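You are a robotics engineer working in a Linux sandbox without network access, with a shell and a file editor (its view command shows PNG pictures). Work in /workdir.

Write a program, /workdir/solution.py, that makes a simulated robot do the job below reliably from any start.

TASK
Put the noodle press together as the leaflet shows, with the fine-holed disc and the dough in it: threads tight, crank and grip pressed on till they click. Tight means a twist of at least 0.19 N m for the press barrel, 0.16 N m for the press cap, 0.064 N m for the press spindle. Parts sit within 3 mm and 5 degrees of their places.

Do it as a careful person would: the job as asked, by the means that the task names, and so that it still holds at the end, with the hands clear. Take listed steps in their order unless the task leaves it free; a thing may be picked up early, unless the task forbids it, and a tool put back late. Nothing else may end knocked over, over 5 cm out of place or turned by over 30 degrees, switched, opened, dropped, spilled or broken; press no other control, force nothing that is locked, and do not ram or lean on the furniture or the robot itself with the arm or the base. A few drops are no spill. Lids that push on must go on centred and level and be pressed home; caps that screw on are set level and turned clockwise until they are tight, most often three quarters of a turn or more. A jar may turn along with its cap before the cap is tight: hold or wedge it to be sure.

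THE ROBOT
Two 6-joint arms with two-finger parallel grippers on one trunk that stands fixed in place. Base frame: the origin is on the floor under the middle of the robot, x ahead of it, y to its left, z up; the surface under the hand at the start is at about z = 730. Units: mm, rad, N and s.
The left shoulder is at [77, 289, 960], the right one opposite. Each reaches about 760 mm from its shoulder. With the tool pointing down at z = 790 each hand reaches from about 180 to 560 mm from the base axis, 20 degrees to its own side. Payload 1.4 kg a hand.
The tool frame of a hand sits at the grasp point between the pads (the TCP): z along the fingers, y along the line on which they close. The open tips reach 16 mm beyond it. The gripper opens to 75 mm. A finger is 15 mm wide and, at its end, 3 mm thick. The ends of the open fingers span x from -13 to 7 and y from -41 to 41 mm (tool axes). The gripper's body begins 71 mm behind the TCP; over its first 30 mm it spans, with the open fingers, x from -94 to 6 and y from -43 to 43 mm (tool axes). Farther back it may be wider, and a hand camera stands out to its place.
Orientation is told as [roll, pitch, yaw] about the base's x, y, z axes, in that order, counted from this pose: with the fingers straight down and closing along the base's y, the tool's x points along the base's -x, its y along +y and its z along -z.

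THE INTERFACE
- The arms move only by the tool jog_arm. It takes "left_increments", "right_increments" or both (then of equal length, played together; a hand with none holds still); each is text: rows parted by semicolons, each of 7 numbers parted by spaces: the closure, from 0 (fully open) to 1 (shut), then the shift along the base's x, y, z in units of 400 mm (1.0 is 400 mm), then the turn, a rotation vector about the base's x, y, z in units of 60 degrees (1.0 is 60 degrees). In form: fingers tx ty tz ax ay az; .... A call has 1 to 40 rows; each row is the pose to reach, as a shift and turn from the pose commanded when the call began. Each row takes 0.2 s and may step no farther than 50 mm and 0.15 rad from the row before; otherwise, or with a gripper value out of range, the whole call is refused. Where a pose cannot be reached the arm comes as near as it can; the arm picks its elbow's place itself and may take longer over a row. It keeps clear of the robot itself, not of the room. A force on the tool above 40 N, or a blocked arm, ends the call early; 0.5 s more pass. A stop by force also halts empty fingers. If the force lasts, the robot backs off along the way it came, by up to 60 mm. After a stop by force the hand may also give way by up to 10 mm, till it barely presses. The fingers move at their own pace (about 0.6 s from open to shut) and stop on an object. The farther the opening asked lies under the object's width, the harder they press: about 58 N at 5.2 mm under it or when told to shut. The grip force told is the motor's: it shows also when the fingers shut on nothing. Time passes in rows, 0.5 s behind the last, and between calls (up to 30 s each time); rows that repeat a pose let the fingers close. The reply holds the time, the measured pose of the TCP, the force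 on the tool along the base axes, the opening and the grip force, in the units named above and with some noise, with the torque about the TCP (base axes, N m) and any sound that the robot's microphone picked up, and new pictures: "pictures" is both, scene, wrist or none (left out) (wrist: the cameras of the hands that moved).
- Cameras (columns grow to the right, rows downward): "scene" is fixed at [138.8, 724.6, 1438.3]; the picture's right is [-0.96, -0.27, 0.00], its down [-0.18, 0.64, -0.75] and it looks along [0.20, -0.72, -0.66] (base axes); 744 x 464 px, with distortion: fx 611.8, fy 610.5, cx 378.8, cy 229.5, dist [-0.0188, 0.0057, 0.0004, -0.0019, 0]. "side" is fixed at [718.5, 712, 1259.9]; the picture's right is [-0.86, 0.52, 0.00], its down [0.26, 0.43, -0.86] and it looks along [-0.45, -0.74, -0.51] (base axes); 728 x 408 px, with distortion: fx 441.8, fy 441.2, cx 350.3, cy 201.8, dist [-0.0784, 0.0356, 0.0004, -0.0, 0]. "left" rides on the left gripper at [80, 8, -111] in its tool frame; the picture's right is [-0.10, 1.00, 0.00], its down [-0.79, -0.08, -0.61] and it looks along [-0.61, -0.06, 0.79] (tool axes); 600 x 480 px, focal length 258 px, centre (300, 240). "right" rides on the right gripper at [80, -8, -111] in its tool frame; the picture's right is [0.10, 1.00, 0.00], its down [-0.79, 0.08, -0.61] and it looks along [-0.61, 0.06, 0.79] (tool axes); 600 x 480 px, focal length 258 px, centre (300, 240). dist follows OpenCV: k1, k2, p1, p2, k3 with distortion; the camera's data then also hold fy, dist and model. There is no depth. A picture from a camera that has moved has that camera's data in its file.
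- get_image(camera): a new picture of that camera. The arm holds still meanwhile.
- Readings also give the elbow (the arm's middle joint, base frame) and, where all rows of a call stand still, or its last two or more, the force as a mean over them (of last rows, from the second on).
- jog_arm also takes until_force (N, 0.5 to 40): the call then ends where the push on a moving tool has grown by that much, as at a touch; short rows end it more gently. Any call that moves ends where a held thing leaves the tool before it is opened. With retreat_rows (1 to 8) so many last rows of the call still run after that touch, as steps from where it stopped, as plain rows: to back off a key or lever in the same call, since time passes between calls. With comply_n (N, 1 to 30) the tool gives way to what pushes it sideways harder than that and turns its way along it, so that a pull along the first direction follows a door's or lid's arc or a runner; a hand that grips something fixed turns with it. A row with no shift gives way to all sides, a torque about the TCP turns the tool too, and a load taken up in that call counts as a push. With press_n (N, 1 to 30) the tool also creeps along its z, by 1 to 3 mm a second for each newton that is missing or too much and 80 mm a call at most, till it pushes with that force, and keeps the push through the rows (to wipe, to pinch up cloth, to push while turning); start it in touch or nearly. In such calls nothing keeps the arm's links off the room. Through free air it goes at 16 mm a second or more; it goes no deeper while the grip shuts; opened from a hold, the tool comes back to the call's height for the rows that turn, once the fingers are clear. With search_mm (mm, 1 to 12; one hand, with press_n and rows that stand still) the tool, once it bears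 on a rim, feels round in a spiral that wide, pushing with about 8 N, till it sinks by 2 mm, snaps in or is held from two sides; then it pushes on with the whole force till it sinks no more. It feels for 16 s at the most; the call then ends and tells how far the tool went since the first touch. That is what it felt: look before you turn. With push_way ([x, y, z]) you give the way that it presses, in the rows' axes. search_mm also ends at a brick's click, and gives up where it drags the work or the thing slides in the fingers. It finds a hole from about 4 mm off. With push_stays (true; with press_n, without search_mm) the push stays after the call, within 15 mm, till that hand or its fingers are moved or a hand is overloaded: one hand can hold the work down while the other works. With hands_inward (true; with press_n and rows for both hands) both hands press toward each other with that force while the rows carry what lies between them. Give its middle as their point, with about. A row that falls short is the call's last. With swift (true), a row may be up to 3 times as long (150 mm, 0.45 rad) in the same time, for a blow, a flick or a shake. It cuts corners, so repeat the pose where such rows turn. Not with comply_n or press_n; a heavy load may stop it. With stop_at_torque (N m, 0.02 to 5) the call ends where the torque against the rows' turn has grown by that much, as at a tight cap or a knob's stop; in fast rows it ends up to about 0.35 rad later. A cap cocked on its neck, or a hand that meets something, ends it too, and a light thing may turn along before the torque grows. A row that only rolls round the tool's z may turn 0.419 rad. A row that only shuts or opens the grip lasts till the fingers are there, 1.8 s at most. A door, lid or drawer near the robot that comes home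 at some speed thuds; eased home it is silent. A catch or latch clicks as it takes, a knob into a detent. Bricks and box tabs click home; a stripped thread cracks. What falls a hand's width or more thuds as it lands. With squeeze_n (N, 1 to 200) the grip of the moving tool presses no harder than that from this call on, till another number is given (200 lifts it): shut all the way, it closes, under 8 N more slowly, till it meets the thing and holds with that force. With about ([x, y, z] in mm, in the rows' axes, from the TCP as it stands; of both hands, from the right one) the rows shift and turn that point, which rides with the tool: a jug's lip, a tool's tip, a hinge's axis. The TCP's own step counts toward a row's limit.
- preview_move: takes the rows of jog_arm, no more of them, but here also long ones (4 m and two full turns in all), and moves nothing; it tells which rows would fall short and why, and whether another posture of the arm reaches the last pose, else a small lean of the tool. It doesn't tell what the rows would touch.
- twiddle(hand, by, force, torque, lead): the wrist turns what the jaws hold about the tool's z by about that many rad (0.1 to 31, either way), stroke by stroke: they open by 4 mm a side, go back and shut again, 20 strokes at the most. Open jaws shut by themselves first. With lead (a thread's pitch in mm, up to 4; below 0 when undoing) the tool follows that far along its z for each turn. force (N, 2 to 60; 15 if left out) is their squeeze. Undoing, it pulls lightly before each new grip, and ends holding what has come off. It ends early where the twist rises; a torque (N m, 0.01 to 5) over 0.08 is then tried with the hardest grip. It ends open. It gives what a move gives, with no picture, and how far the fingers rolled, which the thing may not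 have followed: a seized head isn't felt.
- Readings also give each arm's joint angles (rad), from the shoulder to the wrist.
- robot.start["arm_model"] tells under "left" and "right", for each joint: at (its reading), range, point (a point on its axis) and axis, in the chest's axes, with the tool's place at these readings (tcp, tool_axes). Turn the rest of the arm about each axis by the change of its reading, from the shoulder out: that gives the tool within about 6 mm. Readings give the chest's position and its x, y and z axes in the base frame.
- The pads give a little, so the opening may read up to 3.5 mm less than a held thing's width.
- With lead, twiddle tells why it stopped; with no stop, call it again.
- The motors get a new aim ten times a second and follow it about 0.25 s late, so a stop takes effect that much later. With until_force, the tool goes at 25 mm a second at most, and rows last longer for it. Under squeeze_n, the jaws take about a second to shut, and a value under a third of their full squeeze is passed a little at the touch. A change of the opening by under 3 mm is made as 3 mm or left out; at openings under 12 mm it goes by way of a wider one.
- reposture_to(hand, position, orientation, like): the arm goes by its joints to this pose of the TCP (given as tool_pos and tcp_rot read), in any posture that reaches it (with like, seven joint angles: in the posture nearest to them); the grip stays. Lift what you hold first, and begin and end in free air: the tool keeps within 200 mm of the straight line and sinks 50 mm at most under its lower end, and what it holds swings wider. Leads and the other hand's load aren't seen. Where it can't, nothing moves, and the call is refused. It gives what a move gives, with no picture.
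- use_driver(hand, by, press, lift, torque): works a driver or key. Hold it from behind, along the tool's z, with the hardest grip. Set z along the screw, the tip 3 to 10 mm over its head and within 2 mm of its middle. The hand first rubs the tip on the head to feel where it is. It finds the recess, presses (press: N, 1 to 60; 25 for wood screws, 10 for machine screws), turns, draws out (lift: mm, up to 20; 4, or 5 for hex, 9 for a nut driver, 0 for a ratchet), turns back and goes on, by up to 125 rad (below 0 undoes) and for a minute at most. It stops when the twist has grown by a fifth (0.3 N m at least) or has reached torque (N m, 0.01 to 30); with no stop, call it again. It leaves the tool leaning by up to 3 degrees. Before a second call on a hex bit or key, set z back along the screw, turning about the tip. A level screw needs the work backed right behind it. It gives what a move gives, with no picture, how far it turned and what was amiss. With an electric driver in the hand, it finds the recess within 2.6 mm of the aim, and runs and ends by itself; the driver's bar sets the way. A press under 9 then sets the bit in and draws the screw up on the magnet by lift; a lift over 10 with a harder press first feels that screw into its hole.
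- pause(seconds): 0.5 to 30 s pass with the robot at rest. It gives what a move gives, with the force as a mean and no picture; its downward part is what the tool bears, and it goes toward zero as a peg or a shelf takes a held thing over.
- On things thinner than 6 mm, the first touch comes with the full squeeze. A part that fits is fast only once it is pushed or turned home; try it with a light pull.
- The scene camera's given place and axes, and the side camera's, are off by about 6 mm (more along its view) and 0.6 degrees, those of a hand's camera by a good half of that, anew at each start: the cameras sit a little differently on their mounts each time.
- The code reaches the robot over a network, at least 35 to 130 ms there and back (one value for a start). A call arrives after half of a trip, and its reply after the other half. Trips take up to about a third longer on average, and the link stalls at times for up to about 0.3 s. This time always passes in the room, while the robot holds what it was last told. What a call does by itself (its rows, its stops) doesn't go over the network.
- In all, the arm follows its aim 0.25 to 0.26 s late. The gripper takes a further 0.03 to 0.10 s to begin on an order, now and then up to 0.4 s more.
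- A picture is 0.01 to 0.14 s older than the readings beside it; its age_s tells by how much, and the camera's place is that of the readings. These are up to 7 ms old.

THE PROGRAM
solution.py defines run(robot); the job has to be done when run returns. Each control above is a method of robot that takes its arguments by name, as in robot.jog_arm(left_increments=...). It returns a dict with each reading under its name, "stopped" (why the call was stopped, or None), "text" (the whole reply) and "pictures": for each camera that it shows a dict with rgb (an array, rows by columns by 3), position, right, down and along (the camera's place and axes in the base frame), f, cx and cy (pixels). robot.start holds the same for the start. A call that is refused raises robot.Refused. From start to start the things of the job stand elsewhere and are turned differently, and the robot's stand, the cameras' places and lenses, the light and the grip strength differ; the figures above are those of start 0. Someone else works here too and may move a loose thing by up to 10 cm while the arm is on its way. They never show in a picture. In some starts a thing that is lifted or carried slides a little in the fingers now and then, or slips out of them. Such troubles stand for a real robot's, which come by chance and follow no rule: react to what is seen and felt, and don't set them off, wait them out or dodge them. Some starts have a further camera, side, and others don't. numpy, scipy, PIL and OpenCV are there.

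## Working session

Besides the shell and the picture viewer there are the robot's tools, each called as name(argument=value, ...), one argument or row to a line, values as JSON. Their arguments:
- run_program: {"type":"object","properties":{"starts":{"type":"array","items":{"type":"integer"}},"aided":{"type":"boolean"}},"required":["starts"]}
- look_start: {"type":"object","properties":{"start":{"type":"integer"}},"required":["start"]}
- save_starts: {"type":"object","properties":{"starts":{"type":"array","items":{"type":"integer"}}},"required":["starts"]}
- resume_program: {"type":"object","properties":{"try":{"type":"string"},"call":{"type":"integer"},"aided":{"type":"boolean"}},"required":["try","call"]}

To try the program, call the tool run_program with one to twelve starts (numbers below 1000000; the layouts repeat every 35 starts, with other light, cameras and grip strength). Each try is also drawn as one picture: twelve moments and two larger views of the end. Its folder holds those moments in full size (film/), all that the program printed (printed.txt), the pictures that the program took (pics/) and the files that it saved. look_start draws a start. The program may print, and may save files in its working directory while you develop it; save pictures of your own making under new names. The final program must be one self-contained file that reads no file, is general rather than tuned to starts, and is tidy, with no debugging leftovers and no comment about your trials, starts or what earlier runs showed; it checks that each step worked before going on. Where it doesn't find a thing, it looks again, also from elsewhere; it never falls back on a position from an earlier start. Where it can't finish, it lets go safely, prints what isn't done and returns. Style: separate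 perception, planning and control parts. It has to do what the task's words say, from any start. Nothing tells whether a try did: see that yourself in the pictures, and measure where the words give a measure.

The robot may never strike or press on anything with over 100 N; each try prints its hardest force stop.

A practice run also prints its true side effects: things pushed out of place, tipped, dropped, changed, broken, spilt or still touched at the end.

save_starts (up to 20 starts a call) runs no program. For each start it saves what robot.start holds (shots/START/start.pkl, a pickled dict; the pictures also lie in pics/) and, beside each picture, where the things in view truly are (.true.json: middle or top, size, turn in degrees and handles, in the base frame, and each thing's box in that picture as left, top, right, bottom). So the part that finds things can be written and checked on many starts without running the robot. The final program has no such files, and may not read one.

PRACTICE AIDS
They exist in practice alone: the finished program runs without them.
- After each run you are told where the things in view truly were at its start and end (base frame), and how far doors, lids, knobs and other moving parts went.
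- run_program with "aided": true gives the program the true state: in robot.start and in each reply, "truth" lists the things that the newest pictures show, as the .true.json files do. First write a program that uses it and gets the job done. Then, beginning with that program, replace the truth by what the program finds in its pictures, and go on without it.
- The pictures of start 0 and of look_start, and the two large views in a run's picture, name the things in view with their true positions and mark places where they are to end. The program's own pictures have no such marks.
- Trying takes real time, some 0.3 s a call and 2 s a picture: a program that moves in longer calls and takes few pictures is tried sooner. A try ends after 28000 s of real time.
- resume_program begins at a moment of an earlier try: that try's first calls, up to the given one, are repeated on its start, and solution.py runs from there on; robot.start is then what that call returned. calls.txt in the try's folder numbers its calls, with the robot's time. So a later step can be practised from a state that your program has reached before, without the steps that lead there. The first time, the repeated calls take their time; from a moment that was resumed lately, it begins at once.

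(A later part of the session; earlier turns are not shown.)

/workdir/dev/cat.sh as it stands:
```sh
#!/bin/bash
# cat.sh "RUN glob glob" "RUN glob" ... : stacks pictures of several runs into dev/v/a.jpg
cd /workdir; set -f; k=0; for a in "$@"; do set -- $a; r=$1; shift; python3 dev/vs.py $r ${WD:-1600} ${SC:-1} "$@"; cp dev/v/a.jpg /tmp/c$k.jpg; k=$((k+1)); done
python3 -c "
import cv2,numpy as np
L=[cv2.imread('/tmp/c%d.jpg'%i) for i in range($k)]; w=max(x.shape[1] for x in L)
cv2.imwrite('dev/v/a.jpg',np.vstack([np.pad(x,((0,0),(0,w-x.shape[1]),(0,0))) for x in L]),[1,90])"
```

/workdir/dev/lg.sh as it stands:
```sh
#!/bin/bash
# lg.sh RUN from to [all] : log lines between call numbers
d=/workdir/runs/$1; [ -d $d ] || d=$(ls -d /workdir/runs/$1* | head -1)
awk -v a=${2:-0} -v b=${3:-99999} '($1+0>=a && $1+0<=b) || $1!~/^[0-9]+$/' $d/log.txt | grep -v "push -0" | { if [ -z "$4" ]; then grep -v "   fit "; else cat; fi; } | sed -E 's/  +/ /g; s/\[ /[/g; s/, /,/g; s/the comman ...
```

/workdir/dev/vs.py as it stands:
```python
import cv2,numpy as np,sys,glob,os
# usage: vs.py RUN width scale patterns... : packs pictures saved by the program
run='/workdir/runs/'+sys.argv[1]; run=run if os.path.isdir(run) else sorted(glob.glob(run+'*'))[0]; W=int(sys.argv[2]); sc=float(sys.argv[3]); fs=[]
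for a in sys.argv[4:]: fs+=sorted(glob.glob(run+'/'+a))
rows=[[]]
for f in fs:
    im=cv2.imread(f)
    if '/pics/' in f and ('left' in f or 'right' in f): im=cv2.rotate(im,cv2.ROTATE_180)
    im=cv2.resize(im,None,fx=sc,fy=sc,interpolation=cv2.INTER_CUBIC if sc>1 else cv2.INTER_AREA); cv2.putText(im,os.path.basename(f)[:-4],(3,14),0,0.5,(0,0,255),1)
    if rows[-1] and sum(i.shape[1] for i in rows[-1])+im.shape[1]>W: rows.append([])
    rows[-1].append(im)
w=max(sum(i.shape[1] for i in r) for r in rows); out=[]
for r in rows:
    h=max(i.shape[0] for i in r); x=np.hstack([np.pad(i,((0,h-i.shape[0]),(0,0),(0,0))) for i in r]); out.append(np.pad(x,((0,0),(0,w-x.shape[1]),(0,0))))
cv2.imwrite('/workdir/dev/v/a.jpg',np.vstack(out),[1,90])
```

```bash
cd /workdir; dev/lg.sh 045_start711 254 300 all; sed -n 280,300p runs/045_start711/calls.txt | cut -c1-200; cat dev/debug.py | head -70
```

```text
254 fit ring [-2.7 -1. 1.5] [0. 0.2 1.1] m 0.88 s 1.00
254 fit ring [-2.7 -4.3 -0.2] [1.8 0.6 0.8] m 0.78 s 1.00
254 fit barrel [0.3 -0. -0.1] [0. 0.2 -0. ] m 0.84 s 0.88
254 fit ring [0.3 0.4 -0.7] [-0.2 -0. -0. ] m 0.79 s 0.70
254 inspect barrel (array([-0.1,-0.1,0.6]),array([0.2,0.2,0. ]),'yaw 62.1') barrel [287,-161,804] y29 t0 [749,859]; ring [314,-119,751] y-123 t0 [742,761]
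254 MARK dough t 513 wall 1166
254 plan dough [('left',-90,60,9,[396,300,762],0),('left',45,70,6,[292,-147,851],1)]
256 fit dough [-3.9 2.8 -0.9] [-0.1 0.8 -1.1] m 0.80 s 1.00
262 fit dough [1.6 0.6 -5.9] [-0.1 -3.6 -1.3] m 0.60 s 0.84
262 fit dough [1.6 0.5 -6.8] [0. 1.2 -0.5] m 0.53 s 0.89
262 fit dough [2. 0.6 -7.6] [0.1 0.8 -0.8] m 0.52 s 0.88
262 picked left pos [603.9 99.9 774.5] F [-0.9 -0.2 -3.6] T [0.01 -0.02 0.02] w 34.7 gf 3.2 dough [629,69,781] y112 t51 [733,828]
264 fit dough [0.6 -0. -1.4] [0. 2.8 0.2] m 0.69 s 0.79
264 fit dough [0.6 -0. -1.4] [0. 2.8 0.2] m 0.69 s 0.79
264 fit dough [0.7 -0. -1.5] [0.1 2.9 0.3] m 0.69 s 0.80
267 set down [396. 300. 762.]
267 plan dough [('left',45,70,6,[292,-147,851],1)]
269 fit dough [-0. 5.9 -4.3] [0.3 -0. -1.5] m 0.69 s 1.00
276 fit dough [-1.2 0. 1.5] [0.7 -1.2 -0.7] m 0.32 s 1.00
276 fit dough [-5.7 0.3 4.2] [0.2 -13.9 -0.2] m 0.59 s 1.00
276 fit dough [3.7 0.1 4. ] [0.1 -27.2 -0.4] m 0.78 s 1.00
276 picked left pos [399.4 380.3 792.1] F [2.6 1.4 -3. ] T [0.07 -0.02 0.02] w 34.6 gf 3.4 dough [425,324,776] y-19 t114 [734,818]
281 fit ring [-7.9 -7.6 4.3] [0.1 0.3 -1.3] m 0.73 s 0.89
281 fit ring [-2.6 3.6 6.8] [-0.6 0.3 -0.6] m 0.60 s 0.65
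281 fit dough [9.7 0.5 -9.3] [-0.3 15.6 0.1] m 0.27 s 0.97
281 fit ring [0.4 0.8 0.9] [-0.2 0.2 -0. ] m 0.78 s 0.72
281 off None
286 fit ring [-6.6 -7.3 2.9] [-0.2 0.4 -1.2] m 0.74 s 0.80
286 fit ring [0.3 5.9 1.4] [-0.4 0.2 -0.5] m 0.36 s 0.53
286 fit dough [-8.3 -0.1 2.8] [1.1 8.8 -0.3] m 0.26 s 0.83
286 fit ring [0.3 0.4 2.4] [0.2 0.3 -0. ] m 0.75 s 0.80
286 off None
291 fit ring [-6.7 -7.8 3.5] [0. 0.5 -1.2] m 0.73 s 0.80
291 fit ring [-1.5 12.5 -1.6] [0.1 0.1 1.1] m 0.64 s 0.95
291 fit dough [-11.2 -0.3 7.4] [0.5 4.6 -0.2] m 0.28 s 0.83
291 fit ring [0.2 0.3 1.3] [0.1 0.2 -0.1] m 0.77 s 0.89
291 off None
292 PRINT Trouble with the dough: the right hand was stopped (out of reach).
294 PRINT While freeing the hands: the right hand was stopped (out of reach).
296 PRINT While freeing the hands: there is no free way for the left hand.
280 575.0 s get_image
281 575.1 s get_image
282 576.9 s jog_arm
283 579.0 s jog_arm
284 579.1 s get_image
285 579.2 s get_image
286 579.3 s get_image
287 589.6 s jog_arm
288 591.1 s jog_arm
289 591.2 s get_image
290 591.3 s get_image
291 591.4 s get_image
292 596.5 s jog_arm
293 597.7 s jog_arm
294 600.7 s jog_arm
295 601.9 s jog_arm
296 602.7 s jog_arm
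297 603.9 s jog_arm
298 604.9 s jog_arm
299 610.3 s jog_arm
300 614.9 s jog_arm
import pickle,time,os,base64,zlib
np.set_printoptions(precision=2,suppress=True,linewidth=200)
class Rec:
    """logs calls; texts go to texts.txt"""
    def __init__(s,robot):
        s.r=robot; s.start=robot.start; s.Refused=robot.Refused; s.n=0; s.log=[]; s.truth={}; s.f=open('texts.txt','w'); s.keep('start',{},s.start); s.pic=0
    def keep(s,name,kw,r):
        d={k:v for k,v in r.items() if k!='pictures'}; d['call']=name; d['kw']=kw; s.log.append(d)
        for t in r.get('truth') or []: s.truth[t['name']]=t
        s.f.write('--- %d %s %s\n%s\n'%(s.n,name,{k:(v if 'incr' not in k else '%d rows, last %s'%(v.count(';')+1,v.split(';')[-1])) for k,v in kw.items()},r.get('text'))); s.f.flush()
    def __getattr__(s,name):
        def call(**kw):
            s.n+=1
            t0=time.time(); r=getattr(s.r,name)(**kw); s.f.write('wall %.1f\n'%(time.time()-t0)); s.keep(name,kw,r); return r
        return call
    def save(s): pickle.dump(s.log,open('log.pkl','wb'))
def crop(s,P,half=45,size=400,rot=True):
    c=s.project(np.array([P],float))[0]; h=half*s.focal/max(30,(np.array(P)-s.camera[:3,3])@s.camera[:3,2]); k=size/2/h
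    M=np.array([[k,0,size/2-k*c[0]],[0,k,size/2-k*c[1]]])
    if rot: M=np.array([[-1,0,size],[0,-1,size]])@np.vstack([M,[0,0,1]])
    return cv2.warpAffine(s.rgb[:,:,::-1].copy(),M,(size,size),flags=cv2.INTER_CUBIC),M
def overlay(s,bs,cam=None,screens=(),size=400,half=None):
    cam=s.camera if cam is None else cam
    C=np.vstack([place(b.pose,b.shape.corners[b.shape.corners[:,0]<(70 if len(bs)>1 else 999)]) for b in bs]); P=(C.min(0)+C.max(0))/2
    im,M=crop(s,P,half or np.linalg.norm(C-P,axis=1).max()*1.1+8,size)
    for b in bs:
        t=EdgeTrace(b,s,cam,list(screens)+[(o.shape,o.pose) for o in bs if o is not b])
        for p,o in zip(t.pixels@M[:,:2].T+M[:,2],t.outline):
            cv2.circle(im,(int(p[0]*16),int(p[1]*16)),14,(0,255,0) if o else (255,0,255),-1,cv2.LINE_AA,4)
    return im
def pack(s):
    d={k:v for k,v in s.__dict__.items() if k not in('tones','colours','slopes','free','frame','materials','own_masks')}; d['rgb']=cv2.imencode('.png',s.rgb)[1]; return d
def unpack(d):
    s=Shot.__new__(Shot); s.own_masks=None; s.__dict__.update(d); s.rgb=cv2.imdecode(d['rgb'],1); s.mask_hand(inverse(s.tool)@s.camera); return s
import io
def _named():
    d={('cls',k):v for k,v in globals().items() if isinstance(v,type) and v.__module__==Shape.__module__}
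    d.update({('shape',k):v for k,v in SHAPES.items()}); d.update({('table',k,i):s.table for k,v in SHAPES.items() for i,s in enumerate(v.solids) if hasattr(s,'table')})
    d.update({('step',s.name):s for s in STEPS}); d.update({('rest',k,i):r for k,v in LOOKS.items() for i,r in enumerate(v[1])}); return d
def dumps(o):
    ids={id(v):k for k,v in _named().items()}; f=io.BytesIO()
    class P(pickle.Pickler):
        def persistent_id(s,x): return repr(ids[id(x)]) if id(x) in ids else 'robot' if isinstance(x,Rec) else 'none' if isinstance(x,type) and issubclass(x,Exception) else None
    P(f).dump(o); return zlib.compress(f.getvalue(),1)
def loads(b):
    d={repr(k):v for k,v in _named().items()}
    class U(pickle.Unpickler):
        def persistent_load(s,k): return globals().get('REC',[None])[0] if k=='robot' else d.get(k)
    return U(io.BytesIO(zlib.decompress(b))).load()
```

```bash
cd /workdir; cat src/64_fitter.py
```

```text
# =============================================================================
# Control: fitting parts to the press
# =============================================================================

class Fitter:
    """Sets parts on the press, screws or presses them home, and checks them."""

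    HOVER = 3.0

    def __init__(self, mover, scout, sites):
        self.mover, self.scout, self.sites = mover, scout, sites
        self.room, self.hands = mover.room, mover.hands
        self.places, self.clicked = {}, set()

    @property
    def ring(self):
        return self.room.things["ring"]

    def note(self, name, where):
        """Records where a part is on the press (in the ring's frame), or with None that it is not on it."""
        self.places = {other: at for other, at in {**self.places, name: where}.items() if at is not None}
        self.ring.shape = press_shape(self.places)

    def without(self, name):
        """The press without one of its parts."""
        return Thing(press_shape({other: where for other, where in self.places.items() if other != name}), self.ring.pose)

    # ---- setting on

    def set_on(self, step):
        """Brings the step's part into the press's mouth, as the other hand's camera looks on from the side."""
        self.ring.pose = at_height(self.ring.pose, BOARD_TOP)
        ends = self.sites.end_stands(step, self.ring.pose, self.places)
        hand, transfer = self.mover.fetch(step.name, ends)
        plan = self.sites.hovering(step, transfer, ends, hand.opening, hand.cargo)
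        if plan is None:
            raise Trouble("the %s sits so askew in the fingers that its place is out of reach" % step.name)
        home, side = inverse(self.ring.pose) @ plan[0], other_side(hand.side)
        self.mover.travel(hand, plan[1])
        watch = Watch(hand.cargo, self.ring, step.mouth)
        for attempt, twist in enumerate((0, 0, -0.07, 0.07)):
            self.scout.look_at(*step.scene(plan[0]), [side], WATCH_DIP, swing_way(hand.pose), attempt)
            if self._align(step, hand, watch, home @ pose(rotation=turn(twist * Z))) and self._enter(step, hand, watch, home):
                break
            self.mover.draw_off(hand, shifted(hand.pose, (step.mouth + 20 - self._height(hand)) * Z))
        else:
            raise Trouble("the %s does not go in" % step.name)
        self.mover.give_way(side)
        self._leave(step, hand, home)
        self.mover.park(hand.side, side)

    def _height(self, hand):
        """How high the cargo's underside is over the ring's."""
        return (inverse(self.ring.pose) @ hand.pose @ hand.cargo.pose)[2, 3]

    @staticmethod
    def _tips(hand):
        """How high the fingertips are over the cargo's underside."""
        return place(inverse(hand.cargo.pose), np.vstack(finger_pieces(hand.opening)[:2]))[:, 2].min()

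    def _tool_for(self, hand, home, height):
        """The tool's pose that has the cargo at a height over its home."""
        where = self.ring.pose @ at_height(home, height)
        if PARTS[hand.cargo.name].round:
            where = unspun(where, hand.pose @ hand.cargo.pose)
        return where @ inverse(hand.cargo.pose)

    def _offset(self, step, hand, watch, home, anew=False):
        """The cargo's pose from the press's mouth, as both hands' cameras show it; None if they do not."""
        for wide in (True,) if anew else (False, True):
            if watch.update(hand.shot(), self.hands[other_side(hand.side)].shot(), wide):
                return inverse(self.ring.pose @ at_height(home, step.mouth)) @ hand.pose @ hand.cargo.pose
        return None

    def _align(self, step, hand, watch, home):
        """Brings the cargo, and the fingertips if they are lower, to hover just over the mouth; tells whether that worked."""
        for attempt in range(8):
            off = self._offset(step, hand, watch, home, attempt == 0)
            if off is None:
                return False
            hover, aside = self.HOVER - min(self._tips(hand), 0), np.hypot(*off[:2, 3])
            if aside < 0.7 + 0.12 * attempt and abs(off[2, 3] - hover - 0.5) < 2.5:
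                break
            hand.settle(self._tool_for(hand, home, step.mouth + hover + 2.5 * (attempt == 0)), hand.cargo.pose[:3, 3])
            self.mover.check(hand)
        return aside < 3.5

    def _enter(self, step, hand, watch, home):
        """Lets the cargo down a little way, and tells whether it is in the mouth, or squarely on the thread."""
        depth = min(step.mouth - step.entry, 6)
        if depth <= 0:
            return True
        self.mover.move(hand, shifted(hand.pose, (step.mouth - depth - 4 - self._height(hand)) * Z), 3.5, touch=True, rest=2)
        off = self._offset(step, hand, watch, home)
        if off is None:
            return False
        aside, sunk = np.hypot(*off[:2, 3]), -off[2, 3]
        return sunk > 0.45 * depth and aside < max(3, 0.7 * sunk) or step.thread is not None and sunk > -1 and aside < 1.3 + 0.3 * sunk

    def _leave(self, step, hand, home):
        """Does what the hand can do for a part in the mouth, and lets it go; fingers that have no room in there stay outside."""
        if step.entry < step.mouth - 8 and not step.clicks:
            lowest = step.mouth + 8 - self._tips(hand) if hand.hold.width > 30 else step.entry
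            self.mover.draw_off(hand, self._tool_for(hand, home, max(step.entry, lowest)), 5)
        self.note(step.name, at_height(home, step.entry if step.thread else step.seat))
        hand.cargo = None
        if step.clicks:
            self._press_home(step, hand)
        self.mover.let_go(hand, hand.hold.width + PARTS[step.name].leeway)

    def _press_home(self, step, hand):
        """Pushes the gripped part down, harder and harder, till it clicks; off the axis, the handle is held."""
        foot = place(inverse(hand.pose), self._foot(step)[None])
        holder = self._grip_press(HOLDER, HANDLE) if step.name == "grip" else None
        anchor, start = hand.q, place(hand.pose, foot)[0]
        for force in np.arange(6, 31, 3):
            now = place(hand.pose, foot)[0]
            anchor = anchor + 0.6 * (hand.chain.ik(shifted(hand.pose, (start - now) * [1, 1, 0])) - hand.joints)
            sunk = hand.chain.ik(shifted(hand.pose, (start - now)[2] * Z)) - hand.joints
            done = hand.push(anchor - sunk, -force * Z, now)["stopped"] or step.name in self.clicked
            if hand.heard_click:
                self.clicked.add(step.name)
            if done:
                break
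        hand.relax()
        if holder:
            self.mover.let_go(holder)

    # ---- making fast

    def secure(self, step):
        """Makes the step's part fast, and checks that it sits in its place."""
        if step.thread:
            self.screw(step)
        if step.clicks and step.name not in self.clicked:
            self.press_again(step)
        if step.name == "grip":
            self.tighten_up()
        if self.seated(step):
            return
        if step.name == "disc":
            self.sweep_in()
        if self.seated(step):
            return
        if step.name == "disc":
            self.move_ring()
        raise Trouble("the %s does not sit in its place" % step.name)

    def press_again(self, step):
        """Takes a new hold of a part that is on the press but has not clicked, and presses it home."""
        self.mover.park(HOLDER)
        hand = self._grip_press(TURNER, PARTS[step.name], self.places[step.name])
        self._press_home(step, hand)
        self.mover.let_go(hand)
        if step.name not in self.clicked:
            raise Trouble("the %s does not click" % step.name)

    def sweep_in(self):
        """Closes the fingertips just over the ring's rim, from several sides, to sweep in a disc that lies on it."""
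        self.ring.pose = at_height(self.ring.pose, BOARD_TOP)
        for side, hold, grasp in self.sites.rim_holds():
            hand = self.hands[side]
            self.mover.park(other_side(side))
            self.mover.approach(hand, "ring", RIM, hold, grasp)
            start = hand.pose
            for rise in np.arange(1.5, 12, 1.5):
                hand.set_jaws(50.5, RIM.squeeze)
                if hand.opening < 57:
                    break
                hand.set_jaws(70)
                self.mover.move(hand, shifted(start, rise * Z), 1.0)
            self.mover.let_go(hand)

    def move_ring(self):
        """Sets the ring down elsewhere, so that a disc that leans on it falls flat."""
        stands = self.mover.planner.relays("ring", 0.0)
        self.mover.shift("ring", [stand for stand in stands if gap(stand.pose, self.ring.pose)[0] > 110])

    def _grip_press(self, side, part, frame=np.eye(4)):
        """Grips the press where it stands, by one of a part's holds, whose frame is given in the ring's."""
        hand, before = self.hands[side], self.ring.pose
        for _ in range(3):
            self.ring.pose = at_height(self.ring.pose, BOARD_TOP)
            score, hold, grasp = self.sites.press_hold(side, part, frame, self.hands[other_side(side)].posture)
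            if np.isfinite(score):
                with suppress(Moved):
                    self.mover.grip(hand, "ring", part, hold, grasp)
                    self.ring.pose = self.ring.pose if side == TURNER else before
                    return hand
        raise Trouble("the %s hand cannot take hold of the press" % side)

    def tighten_up(self):
        """Twists the crank's hub, and with it all threads, for pressing on the crank may have eased the spindle."""
        self.mover.park(TURNER)
        holder = self._grip_press(HOLDER, HANDLE)
        hand = self._grip_press(TURNER, PARTS["crank"], self.places["crank"])
        start = hand.pose
        tight = self._wring(hand, max(step.thread.proof for step in STEPS if step.thread), 1.6)
        moved = turn((heading(hand.pose[:3, 1]) - heading(start[:3, 1]) + 0.02) * Z)
        for name in ("spindle", "crank", "grip"):
            self.note(name, pose(rotation=moved) @ self.places[name])
        self.mover.let_go(hand)
        self.mover.let_go(holder)
        if not tight:
            raise Trouble("the spindle does not become tight again")

    def screw(self, step):
        """Turns the step's part, stroke by stroke, till it is tight; the other hand holds the handle."""
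        thread, hand = step.thread, self.hands[TURNER]
        self.mover.park(TURNER)
        holder = self._grip_press(HOLDER, HANDLE)
        for least in (15, 10, 5):
            first, last = self.sites.stroke(thread.hold, self._foot(step), holder.posture, least)
            if first - last > 0.9:
                break

        def tool(yaw):
            return pose(self._foot(step)) @ thread.hold.grasps(np.array([yaw]))[0]

        def yaw_now():
            return (first + last) / 2 + wrap(heading(-hand.pose[:3, 0]) - (first + last) / 2)

        self.mover.travel(hand, withdrawn(tool(first), thread.clear), FULL_OPENING)
        self._follow_press(hand.shot(), 24)
        self.mover.move(hand, withdrawn(tool(first), thread.clear), 8)
        hand.hold, left = thread.hold, 2 * np.pi * (2 + 1.5 * (step.entry - step.seat) / thread.pitch)
        while left > 0:
            self._follow_press(hand.shot())
            self.mover.move(hand, tool(first), 10)
            if hand.hindered and first - last > 1:
                first -= 0.25
                continue
            hand.set_jaws(0, thread.squeeze, 1)
            if abs(hand.opening + 1 - thread.hold.width) > 3:
                raise Trouble("the jaws closed to %.0f mm on the %s" % (hand.opening, step.name))
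            sink = min(thread.pitch * (first - last) / (2 * np.pi), self.places[step.name][2, 3] - step.seat)
            reply = hand.swing(self._foot(step), last - yaw_now(), sink, touch=True, rest=1, stop_at_torque=1.15 * thread.twist)
            left -= max(first - yaw_now(), 0.7)
            if hand.hindered:
                last = min(last + 0.25, first - 0.8)
            stopped = reply["stopped"] or ""
            if "torque" in stopped:
                if self._wring(hand, thread.proof, min(yaw_now() - last, 0.4)):
                    break
            elif stopped and "left the tool" not in stopped:
                self.mover.check(hand)
            hand.set_jaws(FULL_OPENING if "left the tool" in stopped else thread.hold.jaws)
            self.note(step.name, shifted(self.places[step.name], -sink * (first - yaw_now()) / (first - last) * Z))
            hand.follow(hand.chain.ik(np.array([tool(yaw) for yaw in np.linspace(yaw_now(), first, 16)])), swift=True)
            if hand.reply["stopped"]:
                self.mover.check(hand)
            first = min(first, yaw_now() - 0.2) if hand.hindered else first
        else:
            raise Trouble("the %s does not become tight" % step.name)
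        self.note(step.name, at_height(self.places[step.name], step.seat))
        if step.name == "spindle":
            hand.set_jaws(thread.hold.jaws + 16)
            self._read_square(step, hand, [tool(yaw) for yaw in np.linspace(first, last, 5)[1:-1]])
        self.mover.let_go(hand)
        self.mover.let_go(holder)

    def _foot(self, step):
        """The middle of the underside of the step's part, which is on the press."""
        return (self.ring.pose @ self.places[step.name])[:3, 3]

    def _follow_press(self, shot, reach=10):
        """Finds anew where the press stands, from above."""
        top = self.ring.shape.corners[:, 2].max()
        belief = find_press(Thing(self.ring.shape, at_height(self.ring.pose, BOARD_TOP)), shot, top, reach=reach)
        if belief.match < 0.5:
            raise Trouble("the press is not to be seen")
        self.ring.pose = levelled(belief.pose, top)

    def _read_square(self, step, hand, tools):
        """Notes how the square on the spindle's head stands, as it looks from these poses of the open hand."""
        turns = []
        for tool in tools:
            hand.follow(self.room.steps(hand.side, [hand.joints, hand.chain.ik(tool)]))
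            self.mover.check(hand)
            shot = hand.shot()
            self._follow_press(shot)
            turns.append(np.exp(4j * square_heading(pose(self._foot(step)), shot)[0]))
        turns = np.array(turns)
        agreeing = turns[np.abs(np.angle(turns / turns.sum())) <= max(0.3, np.median(np.abs(np.angle(turns / turns.sum()))))]
        self.note(step.name, upright(step.seat * Z, np.angle(agreeing.sum()) / 4 - heading(self.ring.pose[:3, 0])))

    def _wring(self, hand, proof, angle):
        """Grips hard and turns in short steps, the more firmly the less it yields, by an angle at most.

        Tells whether the twist grew to proof.
        """
        hand.set_jaws(0)
        ahead = 0.055
        while angle > 0 and ahead < 0.2:
            before = hand.pose
            hand.swing(self.ring.pose[:3, 3], -ahead, touch=True, rest=2)
            self.mover.check(hand)
            if hand.torque[2] > proof:
                return True
            gained = gap(before, hand.pose)[1]
            angle, ahead = angle - gained, ahead + 0.015 * (gained < 0.025)
        return False

    # ---- checking

    def seated(self, step):
        """Whether the step's part is seen in its place; for the dough, which is lost in the dark barrel, whether it is gone in."""
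        if step.name == "dough":
            return self.inspect(step, step.entry, 15) is None
        off = self.inspect(step, step.seat, 10)
        return off is not None and np.abs(off[:3, 3]).max() < 3.5 and angle_between(off[:3, 2], Z) < np.radians(5)

    def bears(self, step):
        """Whether the step's part is plainly seen on the press, at whatever height."""
        with suppress(Trouble):
            return step.name != "dough" and self.inspect(step, (step.entry + step.seat) / 2, 15) is not None
        return False

    def inspect(self, step, height, reach):
        """Looks from two sides for the step's part within reach of a height. Returns its pose from its home, or None."""
        home, below = at_height(self.places[step.name], step.seat), self.without(step.name)
        top = step.seat + SHAPES[step.name].corners[:, 2].max()
        inside = step.name in ("disc", "dough", "piston")
        size = 0 if inside else min(top / 2, 60)
        point = (self.ring.pose @ at_height(home, top - size))[:3, 3]
        self.mover.park(HOLDER)
        shots = [self.scout.look_at(point, size + 25, [TURNER], 1.25 if inside else 0.8)]
        self.mover.park(TURNER)
        shots.append(self.scout.look_at(point, size + 25, SIDES, 1.0 if inside else 0.45, point - shots[0].camera[:3, 3]))
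        whole = find_press(self.ring, shots[0], top)
        register(shots[1], Thing(whole.shape, whole.pose), 24)
        press = press_belief(Thing(below.shape, whole.pose), top, 2)
        part = Belief(SHAPES[step.name], whole.pose @ at_height(home, height), [1.2, 1.2, 4, 0.04, 0.04, 0.2 if step.name == "crank" else 0.01])
        scan_shape(part, shots, np.outer(np.arange(-reach, reach + 0.1), [0, 0, 1, 0, 0, 0]), [(press.shape, press.pose)])
        cameras = fit_shapes([part, press], shots, (5, 3, 2), shakes=[0, 1.5])
        if press.match < 0.5:
            raise Trouble("the press is not where it was")
        self.ring.pose = levelled(press.pose, top)
        if step.name == "disc":
            shots[1].correct(cameras[1] @ inverse(shots[1].camera))
            return np.eye(4) if all(shows_fine_holes(press.pose @ home, shot) for shot in shots) else None
        if part.match < step.likeness:
            return None
        found = inverse(press.pose) @ part.pose
        self.note(step.name, upright(at_height(home, found[2, 3])[:3, 3], heading(found[:3, 0])))
        return inverse(home) @ found
```

```bash
cd /workdir; awk '/^--- (277|278|282|283|287|288|292|293|294|295|296) /{p=1;print;next} /^--- /{p=0} p' runs/045_start711/texts.txt | grep -v -E "^(chest|wall|left_elbow|right_elbow|.*wrist_torque|.*gripper_force|.*ft_force)" | cut -c1-260; dev/cat.sh "045_start711 v276* v281* v291*"
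```

```text
--- 277 jog_arm {'left_increments': '26 rows, last 1.000000 -0.353982 -1.364414 0.434728 0.482153 -1.251645 -1.868123', 'pictures': 'none'}
t: 570.4
left_tool_pos: [270.7, -181.5, 978.3]
left_tcp_rot: [-0.016, -0.431, -0.834]
left_grip_width: 30.6
left_joint angles: [1.173, 0.981, 0.0, 0.384, 1.361, 1.696, 0.309]
right_tool_pos: [225.7, -402.8, 979.1]
right_tcp_rot: [0.014, -0.038, -0.519]
right_grip_width: 74.9
right_joint angles: [-0.559, -0.162, 0.0, 1.97, 1.295, 1.555, -0.04]
left joints allow a turn about the tool's z of: [2.443, -1.745]
--- 278 jog_arm {'right_increments': '19 rows, last 0.000000 0.065529 0.404426 -0.123236 0.370429 -1.075253 1.515704', 'pictures': 'none'}
t: 574.9
left_tool_pos: [270.5, -181.9, 976.2]
left_tcp_rot: [-0.014, -0.428, -0.836]
left_grip_width: 30.6
left_joint angles: [1.173, 0.984, 0.0, 0.386, 1.361, 1.695, 0.309]
right_tool_pos: [250.3, -244.7, 930.6]
right_tcp_rot: [-0.045, -1.068, 1.272]
right_grip_width: 74.9
right_joint angles: [-0.398, -0.358, 0.0, 2.51, 1.075, 0.504, -1.695]
right joints allow a turn about the tool's z of: [1.047, -0.349]
--- 282 jog_arm {'left_increments': '1 rows, last 1.000000 -0.004513 0.010881 0.015605 -0.007360 -0.003053 -0.000000', 'pictures': 'none'}
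t: 576.9
left_tool_pos: [270.6, -177.5, 966.2]
left_tcp_rot: [0.002, -0.401, -0.845]
left_grip_width: 30.6
left_joint angles: [1.171, 0.972, 0.0, 0.447, 1.34, 1.7, 0.304]
right_tool_pos: [250.2, -244.2, 930.4]
right_tcp_rot: [-0.045, -1.068, 1.274]
right_grip_width: 74.9
right_joint angles: [-0.394, -0.358, 0.0, 2.512, 1.073, 0.503, -1.693]
left joints allow a turn about the tool's z of: [2.443, -1.745]
--- 283 jog_arm {'right_increments': '7 rows, last 0.000000 0.024445 0.104118 -0.093800 0.332485 -0.042794 -0.011417', 'pictures': 'none'}
t: 579.0
left_tool_pos: [269.3, -177.5, 964.9]
left_tcp_rot: [0.005, -0.398, -0.847]
left_grip_width: 30.6
left_joint angles: [1.175, 0.972, 0.0, 0.45, 1.34, 1.7, 0.304]
right_tool_pos: [259.9, -202.5, 891.5]
right_tcp_rot: [0.293, -1.405, 0.937]
right_grip_width: 74.9
right_joint angles: [-0.332, -0.126, 0.0, 2.768, 0.471, 0.159, -1.496]
right joints allow a turn about the tool's z of: [0.349, -0.524]
--- 287 jog_arm {'right_increments': '33 rows, last 0.000000 -0.172415 0.029666 0.319932 -0.607811 0.359728 -0.768118', 'pictures': 'none'}
t: 589.6
left_tool_pos: [269.3, -177.2, 965.0]
left_tcp_rot: [0.005, -0.396, -0.847]
left_grip_width: 30.6
left_joint angles: [1.173, 0.97, 0.0, 0.454, 1.34, 1.7, 0.304]
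right_tool_pos: [192.4, -186.3, 1026.0]
right_tcp_rot: [-0.129, -0.737, 0.503]
right_grip_width: 74.9
right_joint angles: [1.056, -0.789, 0.0, 2.224, 1.11, 2.047, 0.454]
right joints allow a turn about the tool's z of: [0.349, -0.175]
--- 288 jog_arm {'right_increments': '5 rows, last 0.000000 -0.056295 0.010326 -0.087107 0.003605 0.056800 -0.214363', 'pictures': 'none'}
t: 591.1
left_tool_pos: [269.3, -177.2, 965.0]
left_tcp_rot: [0.005, -0.396, -0.848]
left_grip_width: 30.6
left_joint angles: [1.175, 0.97, 0.0, 0.454, 1.34, 1.7, 0.302]
right_tool_pos: [168.3, -181.1, 989.7]
right_tcp_rot: [-0.091, -0.677, 0.255]
right_grip_width: 74.9
right_joint angles: [1.26, -0.689, 0.0, 2.29, 1.22, 2.183, 0.935]
right joints allow a turn about the tool's z of: [1.047, -2.618]
--- 292 jog_arm {'right_increments': '33 rows, last 0.000000 0.531910 0.442117 0.838848 1.298024 -0.173864 -0.413741', 'pictures': 'none'}
t: 596.5
left_tool_pos: [269.2, -177.1, 965.1]
left_tcp_rot: [0.005, -0.396, -0.848]
left_grip_width: 30.6
left_joint angles: [1.175, 0.97, 0.0, 0.456, 1.34, 1.7, 0.302]
right_tool_pos: [132.5, -102.9, 1087.7]
right_tcp_rot: [0.527, -0.845, 0.356]
right_grip_width: 74.9
right_joint angles: [1.271, -0.867, 0.0, 2.143, 0.922, 1.777, 0.567]
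right hand out of reach, approached as far as the arm can: row 9 (row 9: the arm would meet the other arm; short by 14.0 mm and 0.07 rad)
right joints allow a turn about the tool's z of: [0.698, 0.0]
--- 293 jog_arm {'right_increments': '3 rows, last 0.000000 0.000000 0.000000 0.000000 0.000000 0.000000 0.000000', 'pictures': 'none'}
t: 597.7
left_tool_pos: [269.2, -177.1, 965.2]
left_tcp_rot: [0.005, -0.396, -0.848]
left_mean force: [1.34, -3.44, -0.43]
left_grip_width: 30.6
left_joint angles: [1.175, 0.969, 0.0, 0.456, 1.34, 1.7, 0.302]
right_tool_pos: [132.6, -102.9, 1087.8]
right_tcp_rot: [0.527, -0.845, 0.354]
right_mean force: [-0.13, 0.0, -1.54]
right_grip_width: 74.9
right_joint angles: [1.271, -0.867, 0.0, 2.143, 0.922, 1.778, 0.567]
right joints allow a turn about the tool's z of: [0.698, 0.0]
--- 294 jog_arm {'right_increments': '25 rows, last 0.000000 0.234600 -0.751796 -0.277665 -0.414307 0.812892 -0.977086', 'pictures': 'none'}
t: 600.7
left_tool_pos: [269.2, -177.1, 965.3]
left_tcp_rot: [0.005, -0.398, -0.848]
left_grip_width: 30.6
left_joint angles: [1.175, 0.969, 0.0, 0.456, 1.34, 1.7, 0.302]
right_tool_pos: [132.4, -102.7, 1088.1]
right_tcp_rot: [0.525, -0.846, 0.364]
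right_grip_width: 74.9
right_joint angles: [1.267, -0.866, 0.0, 2.142, 0.92, 1.77, 0.559]
right hand out of reach, approached as far as the arm can: row 1 (row 1: the arm would meet the other arm; short by 15.0 mm and 0.07 rad)
right joints allow a turn about the tool's z of: [0.698, 0.0]
--- 295 jog_arm {'left_increments': '3 rows, last 1.000000 0.004886 0.005811 -0.014363 0.013906 0.010459 0.007185', 'pictures': 'none'}
t: 601.9
left_tool_pos: [270.3, -175.6, 961.8]
left_tcp_rot: [0.005, -0.393, -0.845]
left_grip_width: 30.6
left_joint angles: [1.171, 0.955, 0.0, 0.496, 1.319, 1.698, 0.302]
right_tool_pos: [132.3, -102.7, 1088.2]
right_tcp_rot: [0.527, -0.846, 0.364]
right_grip_width: 74.9
right_joint angles: [1.267, -0.867, 0.0, 2.142, 0.92, 1.77, 0.559]
left joints allow a turn about the tool's z of: [0.0, -1.745]
--- 296 jog_arm {'left_increments': '1 rows, last 1.000000 -0.004376 0.010358 -0.011103 0.030398 0.012842 -0.000000', 'pictures': 'none'}
t: 602.7
left_tool_pos: [270.3, -175.6, 961.7]
left_tcp_rot: [0.005, -0.393, -0.845]
left_grip_width: 30.6
left_joint angles: [1.171, 0.955, 0.0, 0.496, 1.319, 1.698, 0.302]
left hand out of reach, approached as far as the arm can: row 1 (row 1: the arm would meet the other arm; short by 6.0 mm and 0.035 rad)
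right_tool_pos: [132.3, -102.7, 1088.3]
right_tcp_rot: [0.527, -0.848, 0.365]
right_grip_width: 74.9
right_joint angles: [1.267, -0.867, 0.0, 2.142, 0.92, 1.77, 0.559]
left joints allow a turn about the tool's z of: [0.0, -1.745]
```

View /workdir/dev/v/a.jpg

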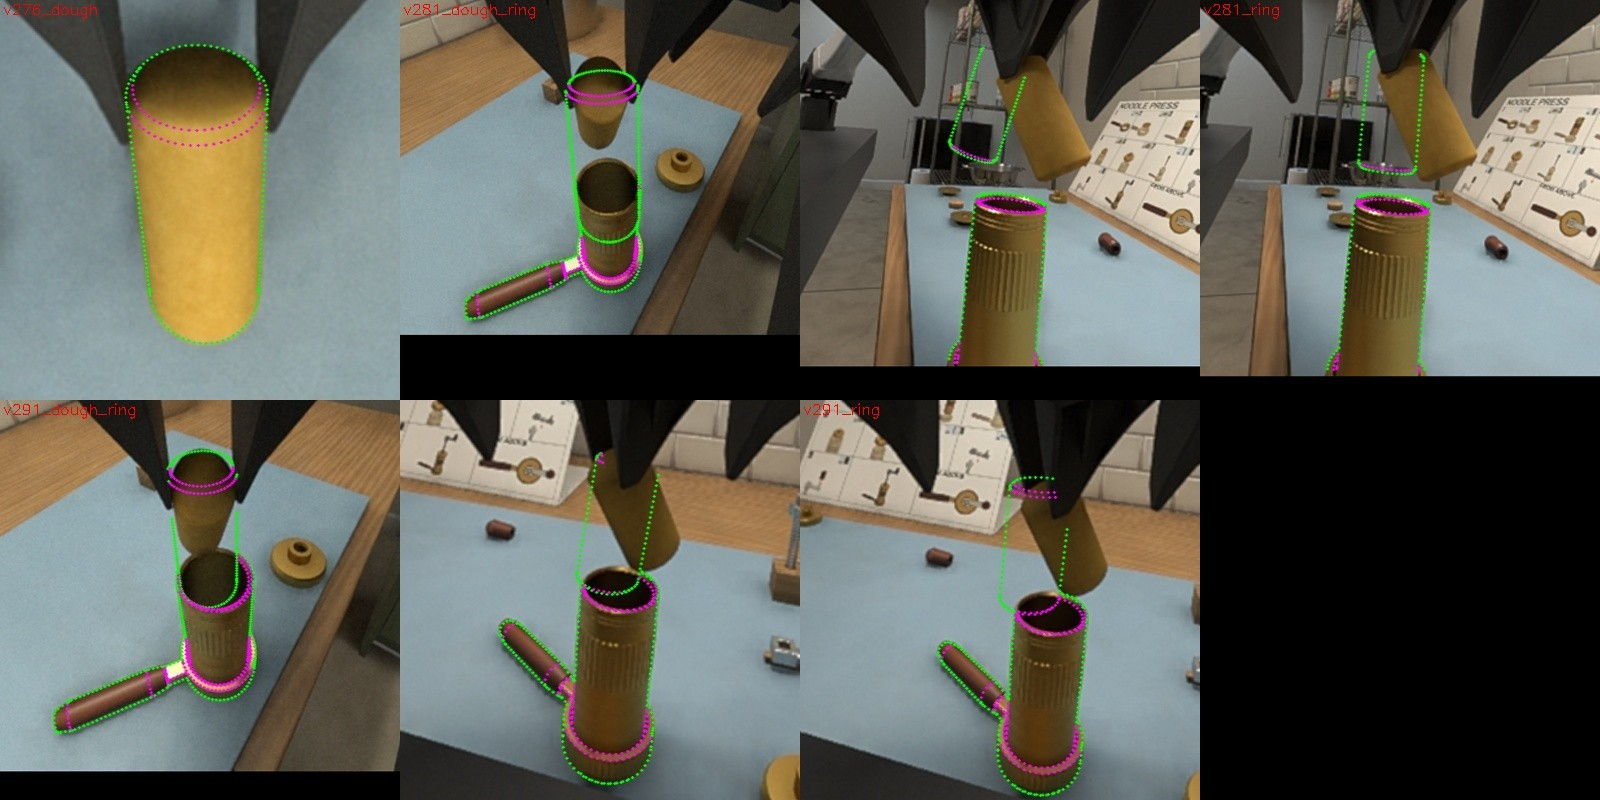

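```bash
cd /workdir; cat dev/lib.py | head -60; grep -h -o "(row [0-9]*: [^;]*;" runs/0{3[3-9],4*}_start*/texts.txt | sed -E 's/\(row [0-9]+: //' | sort | uniq -c; cat src/44_views.py
```

```text
import sys,glob,pickle,os,json,time
sys.path.insert(0,'/workdir/dev')
for _f in sorted(glob.glob('/workdir/src/*.py')): exec(compile(open(_f).read(),_f,'exec'),globals())
np.set_printoptions(precision=2,suppress=True,linewidth=200)
exec(open('/workdir/dev/debug.py').read())
def rundir(n): return '/workdir/runs/'+n if os.path.isdir('/workdir/runs/'+n) else sorted(glob.glob('/workdir/runs/%s*'%n))[0]
def grid(ims,w=4,name='a'):
    ims=ims+[ims[0]*0]*(-len(ims)%w); cv2.imwrite('/workdir/dev/v/%s.jpg'%name,np.vstack([np.hstack(ims[i:i+w]) for i in range(0,len(ims),w)]),[1,90])
class FakeRobot:
    Refused=Exception
def offline(run,mark):
    import base64,zlib
    st=pickle.loads(zlib.decompress(base64.b64decode(open(rundir(run)+'/state_%s.txt'%mark).read())))
    cal=Calibration(st['start']); cal.errors=st['errors']; cal.board=st['board']; room=Room(cal)
    for n,P in st['P'].items(): room.things[n]=Thing(SHAPES[n.split('#')[0]],P)
    gp=GraspPlanner(room); room.postures=dict(gp.parked); return cal,room,gp
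def survey(s):
    D=pickle.load(open(glob.glob('/workdir/runs/01[678]_start%d/survey.pkl'%s)[0],'rb'))
    cal=Calibration(D['start']); cal.errors=D['errors']; cal.board=D['board']; cal.shots=[unpack(x) for x in D['shots']]
    T=D['truth']; c=T['blue parts board']['centre']; B=pose([*cal.board[:2],0],turn(cal.board[2]*Z))@pose([-c[0],-c[1],0])
    D['C']={n:place(B,np.array([t['centre']]))[0] for n,t in T.items()}; D['B']=B
    D['C2']={n:place(B,np.array([t['centre']]))[0] for n,t in D.get('truth2',T).items()}
    return cal,D
def found(s):
    out=[]
    for n,P,k,t,sc in pickle.load(open('/workdir/dev/found/%d.pkl'%s,'rb')): r=LOOKS[n][1][k]; out.append(Sighting(r.shape(n),P,n,r,t,sc))
    return out
def job_at(run,mark):
    import base64
    return loads(base64.b64decode(open(rundir(run)+'/state_%s.txt'%mark).read()))[1]
def fits(run):
    f=open(rundir(run)+'/fits.pkls','rb')
    while True:
        try: yield loads(pickle.load(f))
        except EOFError: return
      2 joint 4 at its end (1 is at the shoulder);
      5 the arm can't take that pose from this posture;
      9 the arm would meet the other arm;
     17 the arm would meet the robot's body;
# =============================================================================
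# Planning: where to look from
# =============================================================================

# Tool positions, and yaw (from the line to the arm's base) and pitch in degrees, that show the whole
# workplace from several sides. They are told for the right hand; the left one mirrors them.
SURVEY = ((230, -210, 970, -30, 10), (470, -110, 970, -30, 25), (450, -170, 940, -90, 10), (400, -330, 920, -70, 25),
          (420, -50, 940, 60, 20), (430, -250, 980, 80, 15), (430, -430, 935, 80, 25), (425, -440, 935, 95, -10),
          (380, -460, 930, 95, 25), (240, -430, 950, 80, -10))
CLEAR_RAY = unit([-0.29, 0.0, 1.0])
WATCH_DIP = 0.45


def survey_poses(chain, side):
    views = np.array(SURVEY, float)
    positions = views[:, :3] * MIRROR[side]
    yaws = heading(positions - chain.base) + MIRROR[side][1] * np.radians(views[:, 3])
    return pose(positions, hand_axes(yaws, np.radians(views[:, 4])))


def swing_way(tool):
    """The way in which a held part may swing, and in which its own hand's camera judges it worst."""
    return tool[:3, 0] - 0.7 * tool[:3, 2]


def viewpoints(room, point, size, others, dip, across=None):
    """Scores, sides and tool poses, the best first, from which an open hand sees what lies within size of a point.

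    others gives, for each side that may look, the posture of the other arm. The view should go down by the
    angle dip and, seen from above, run square to the direction across.
    """
    yaws, pitches, ranges = (a.ravel() for a in np.meshgrid(
        np.radians(np.arange(0, 360, 12)), np.radians(np.arange(-60, 81, 10)), max(180, 2.9 * size) + np.array([0, 30, 60, 90, 130, 180])))
    axes = hand_axes(yaws, pitches)
    rays = axes @ CLEAR_RAY
    merit = -ranges / 25 + 4 * np.minimum(pitches + 0.35, 0) - 7 * np.abs(np.arcsin(-rays[:, 2]) - dip)
    if across is not None:
        merit += 12 * np.abs(np.sin(heading(rays) - heading(across)))
    options = []
    for side, other in others.items():
        tools = pose(point - ranges[:, None] * rays - axes @ room.calibration.mount(side)[:3, 3], axes)
        q = room.chains[side].ik(tools)
        good = (room.clearance(side, Posture(q), others=other) >= room.WIDE) & room.overlooks(side, tools, point)
        centres, radii = (a[2 * len(FINGER_SPHERES):] for a in room.spheres(other_side(side), other)[:2])
        nearest = point - np.clip(rays @ (point - centres).T, 0, ranges[:, None])[..., None] * rays[:, None]
        hidden = ramp((np.linalg.norm(nearest - centres, axis=-1) - radii).min(1), 25, 0)
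        hidden[good] += 2 * room.hidden((point - ranges[:, None] * rays)[good], point + 25 * np.array([X, -X, Y, -Y, -0.6 * Z]))
        score = (merit + 10 * np.minimum(room.chains[side].room(q), 0.3) - 0.5 * np.abs(q[:, 5]) - strain(q) - 20 * hidden
                 + 3 * room.overlooks(side, tools, at_height(pose(point), BOARD_TOP)[:3, 3]))
        options += [(score[k], side, tools[k]) for k in np.flatnonzero(good)]
    chosen = []
    for score, side, tool in sorted(options, key=lambda option: -option[0]):
        if len(chosen) < 6 and all(side != other or gap(tool, near)[0] > 70 for _, other, near in chosen):
            chosen.append((score, side, tool))
    return chosen
```

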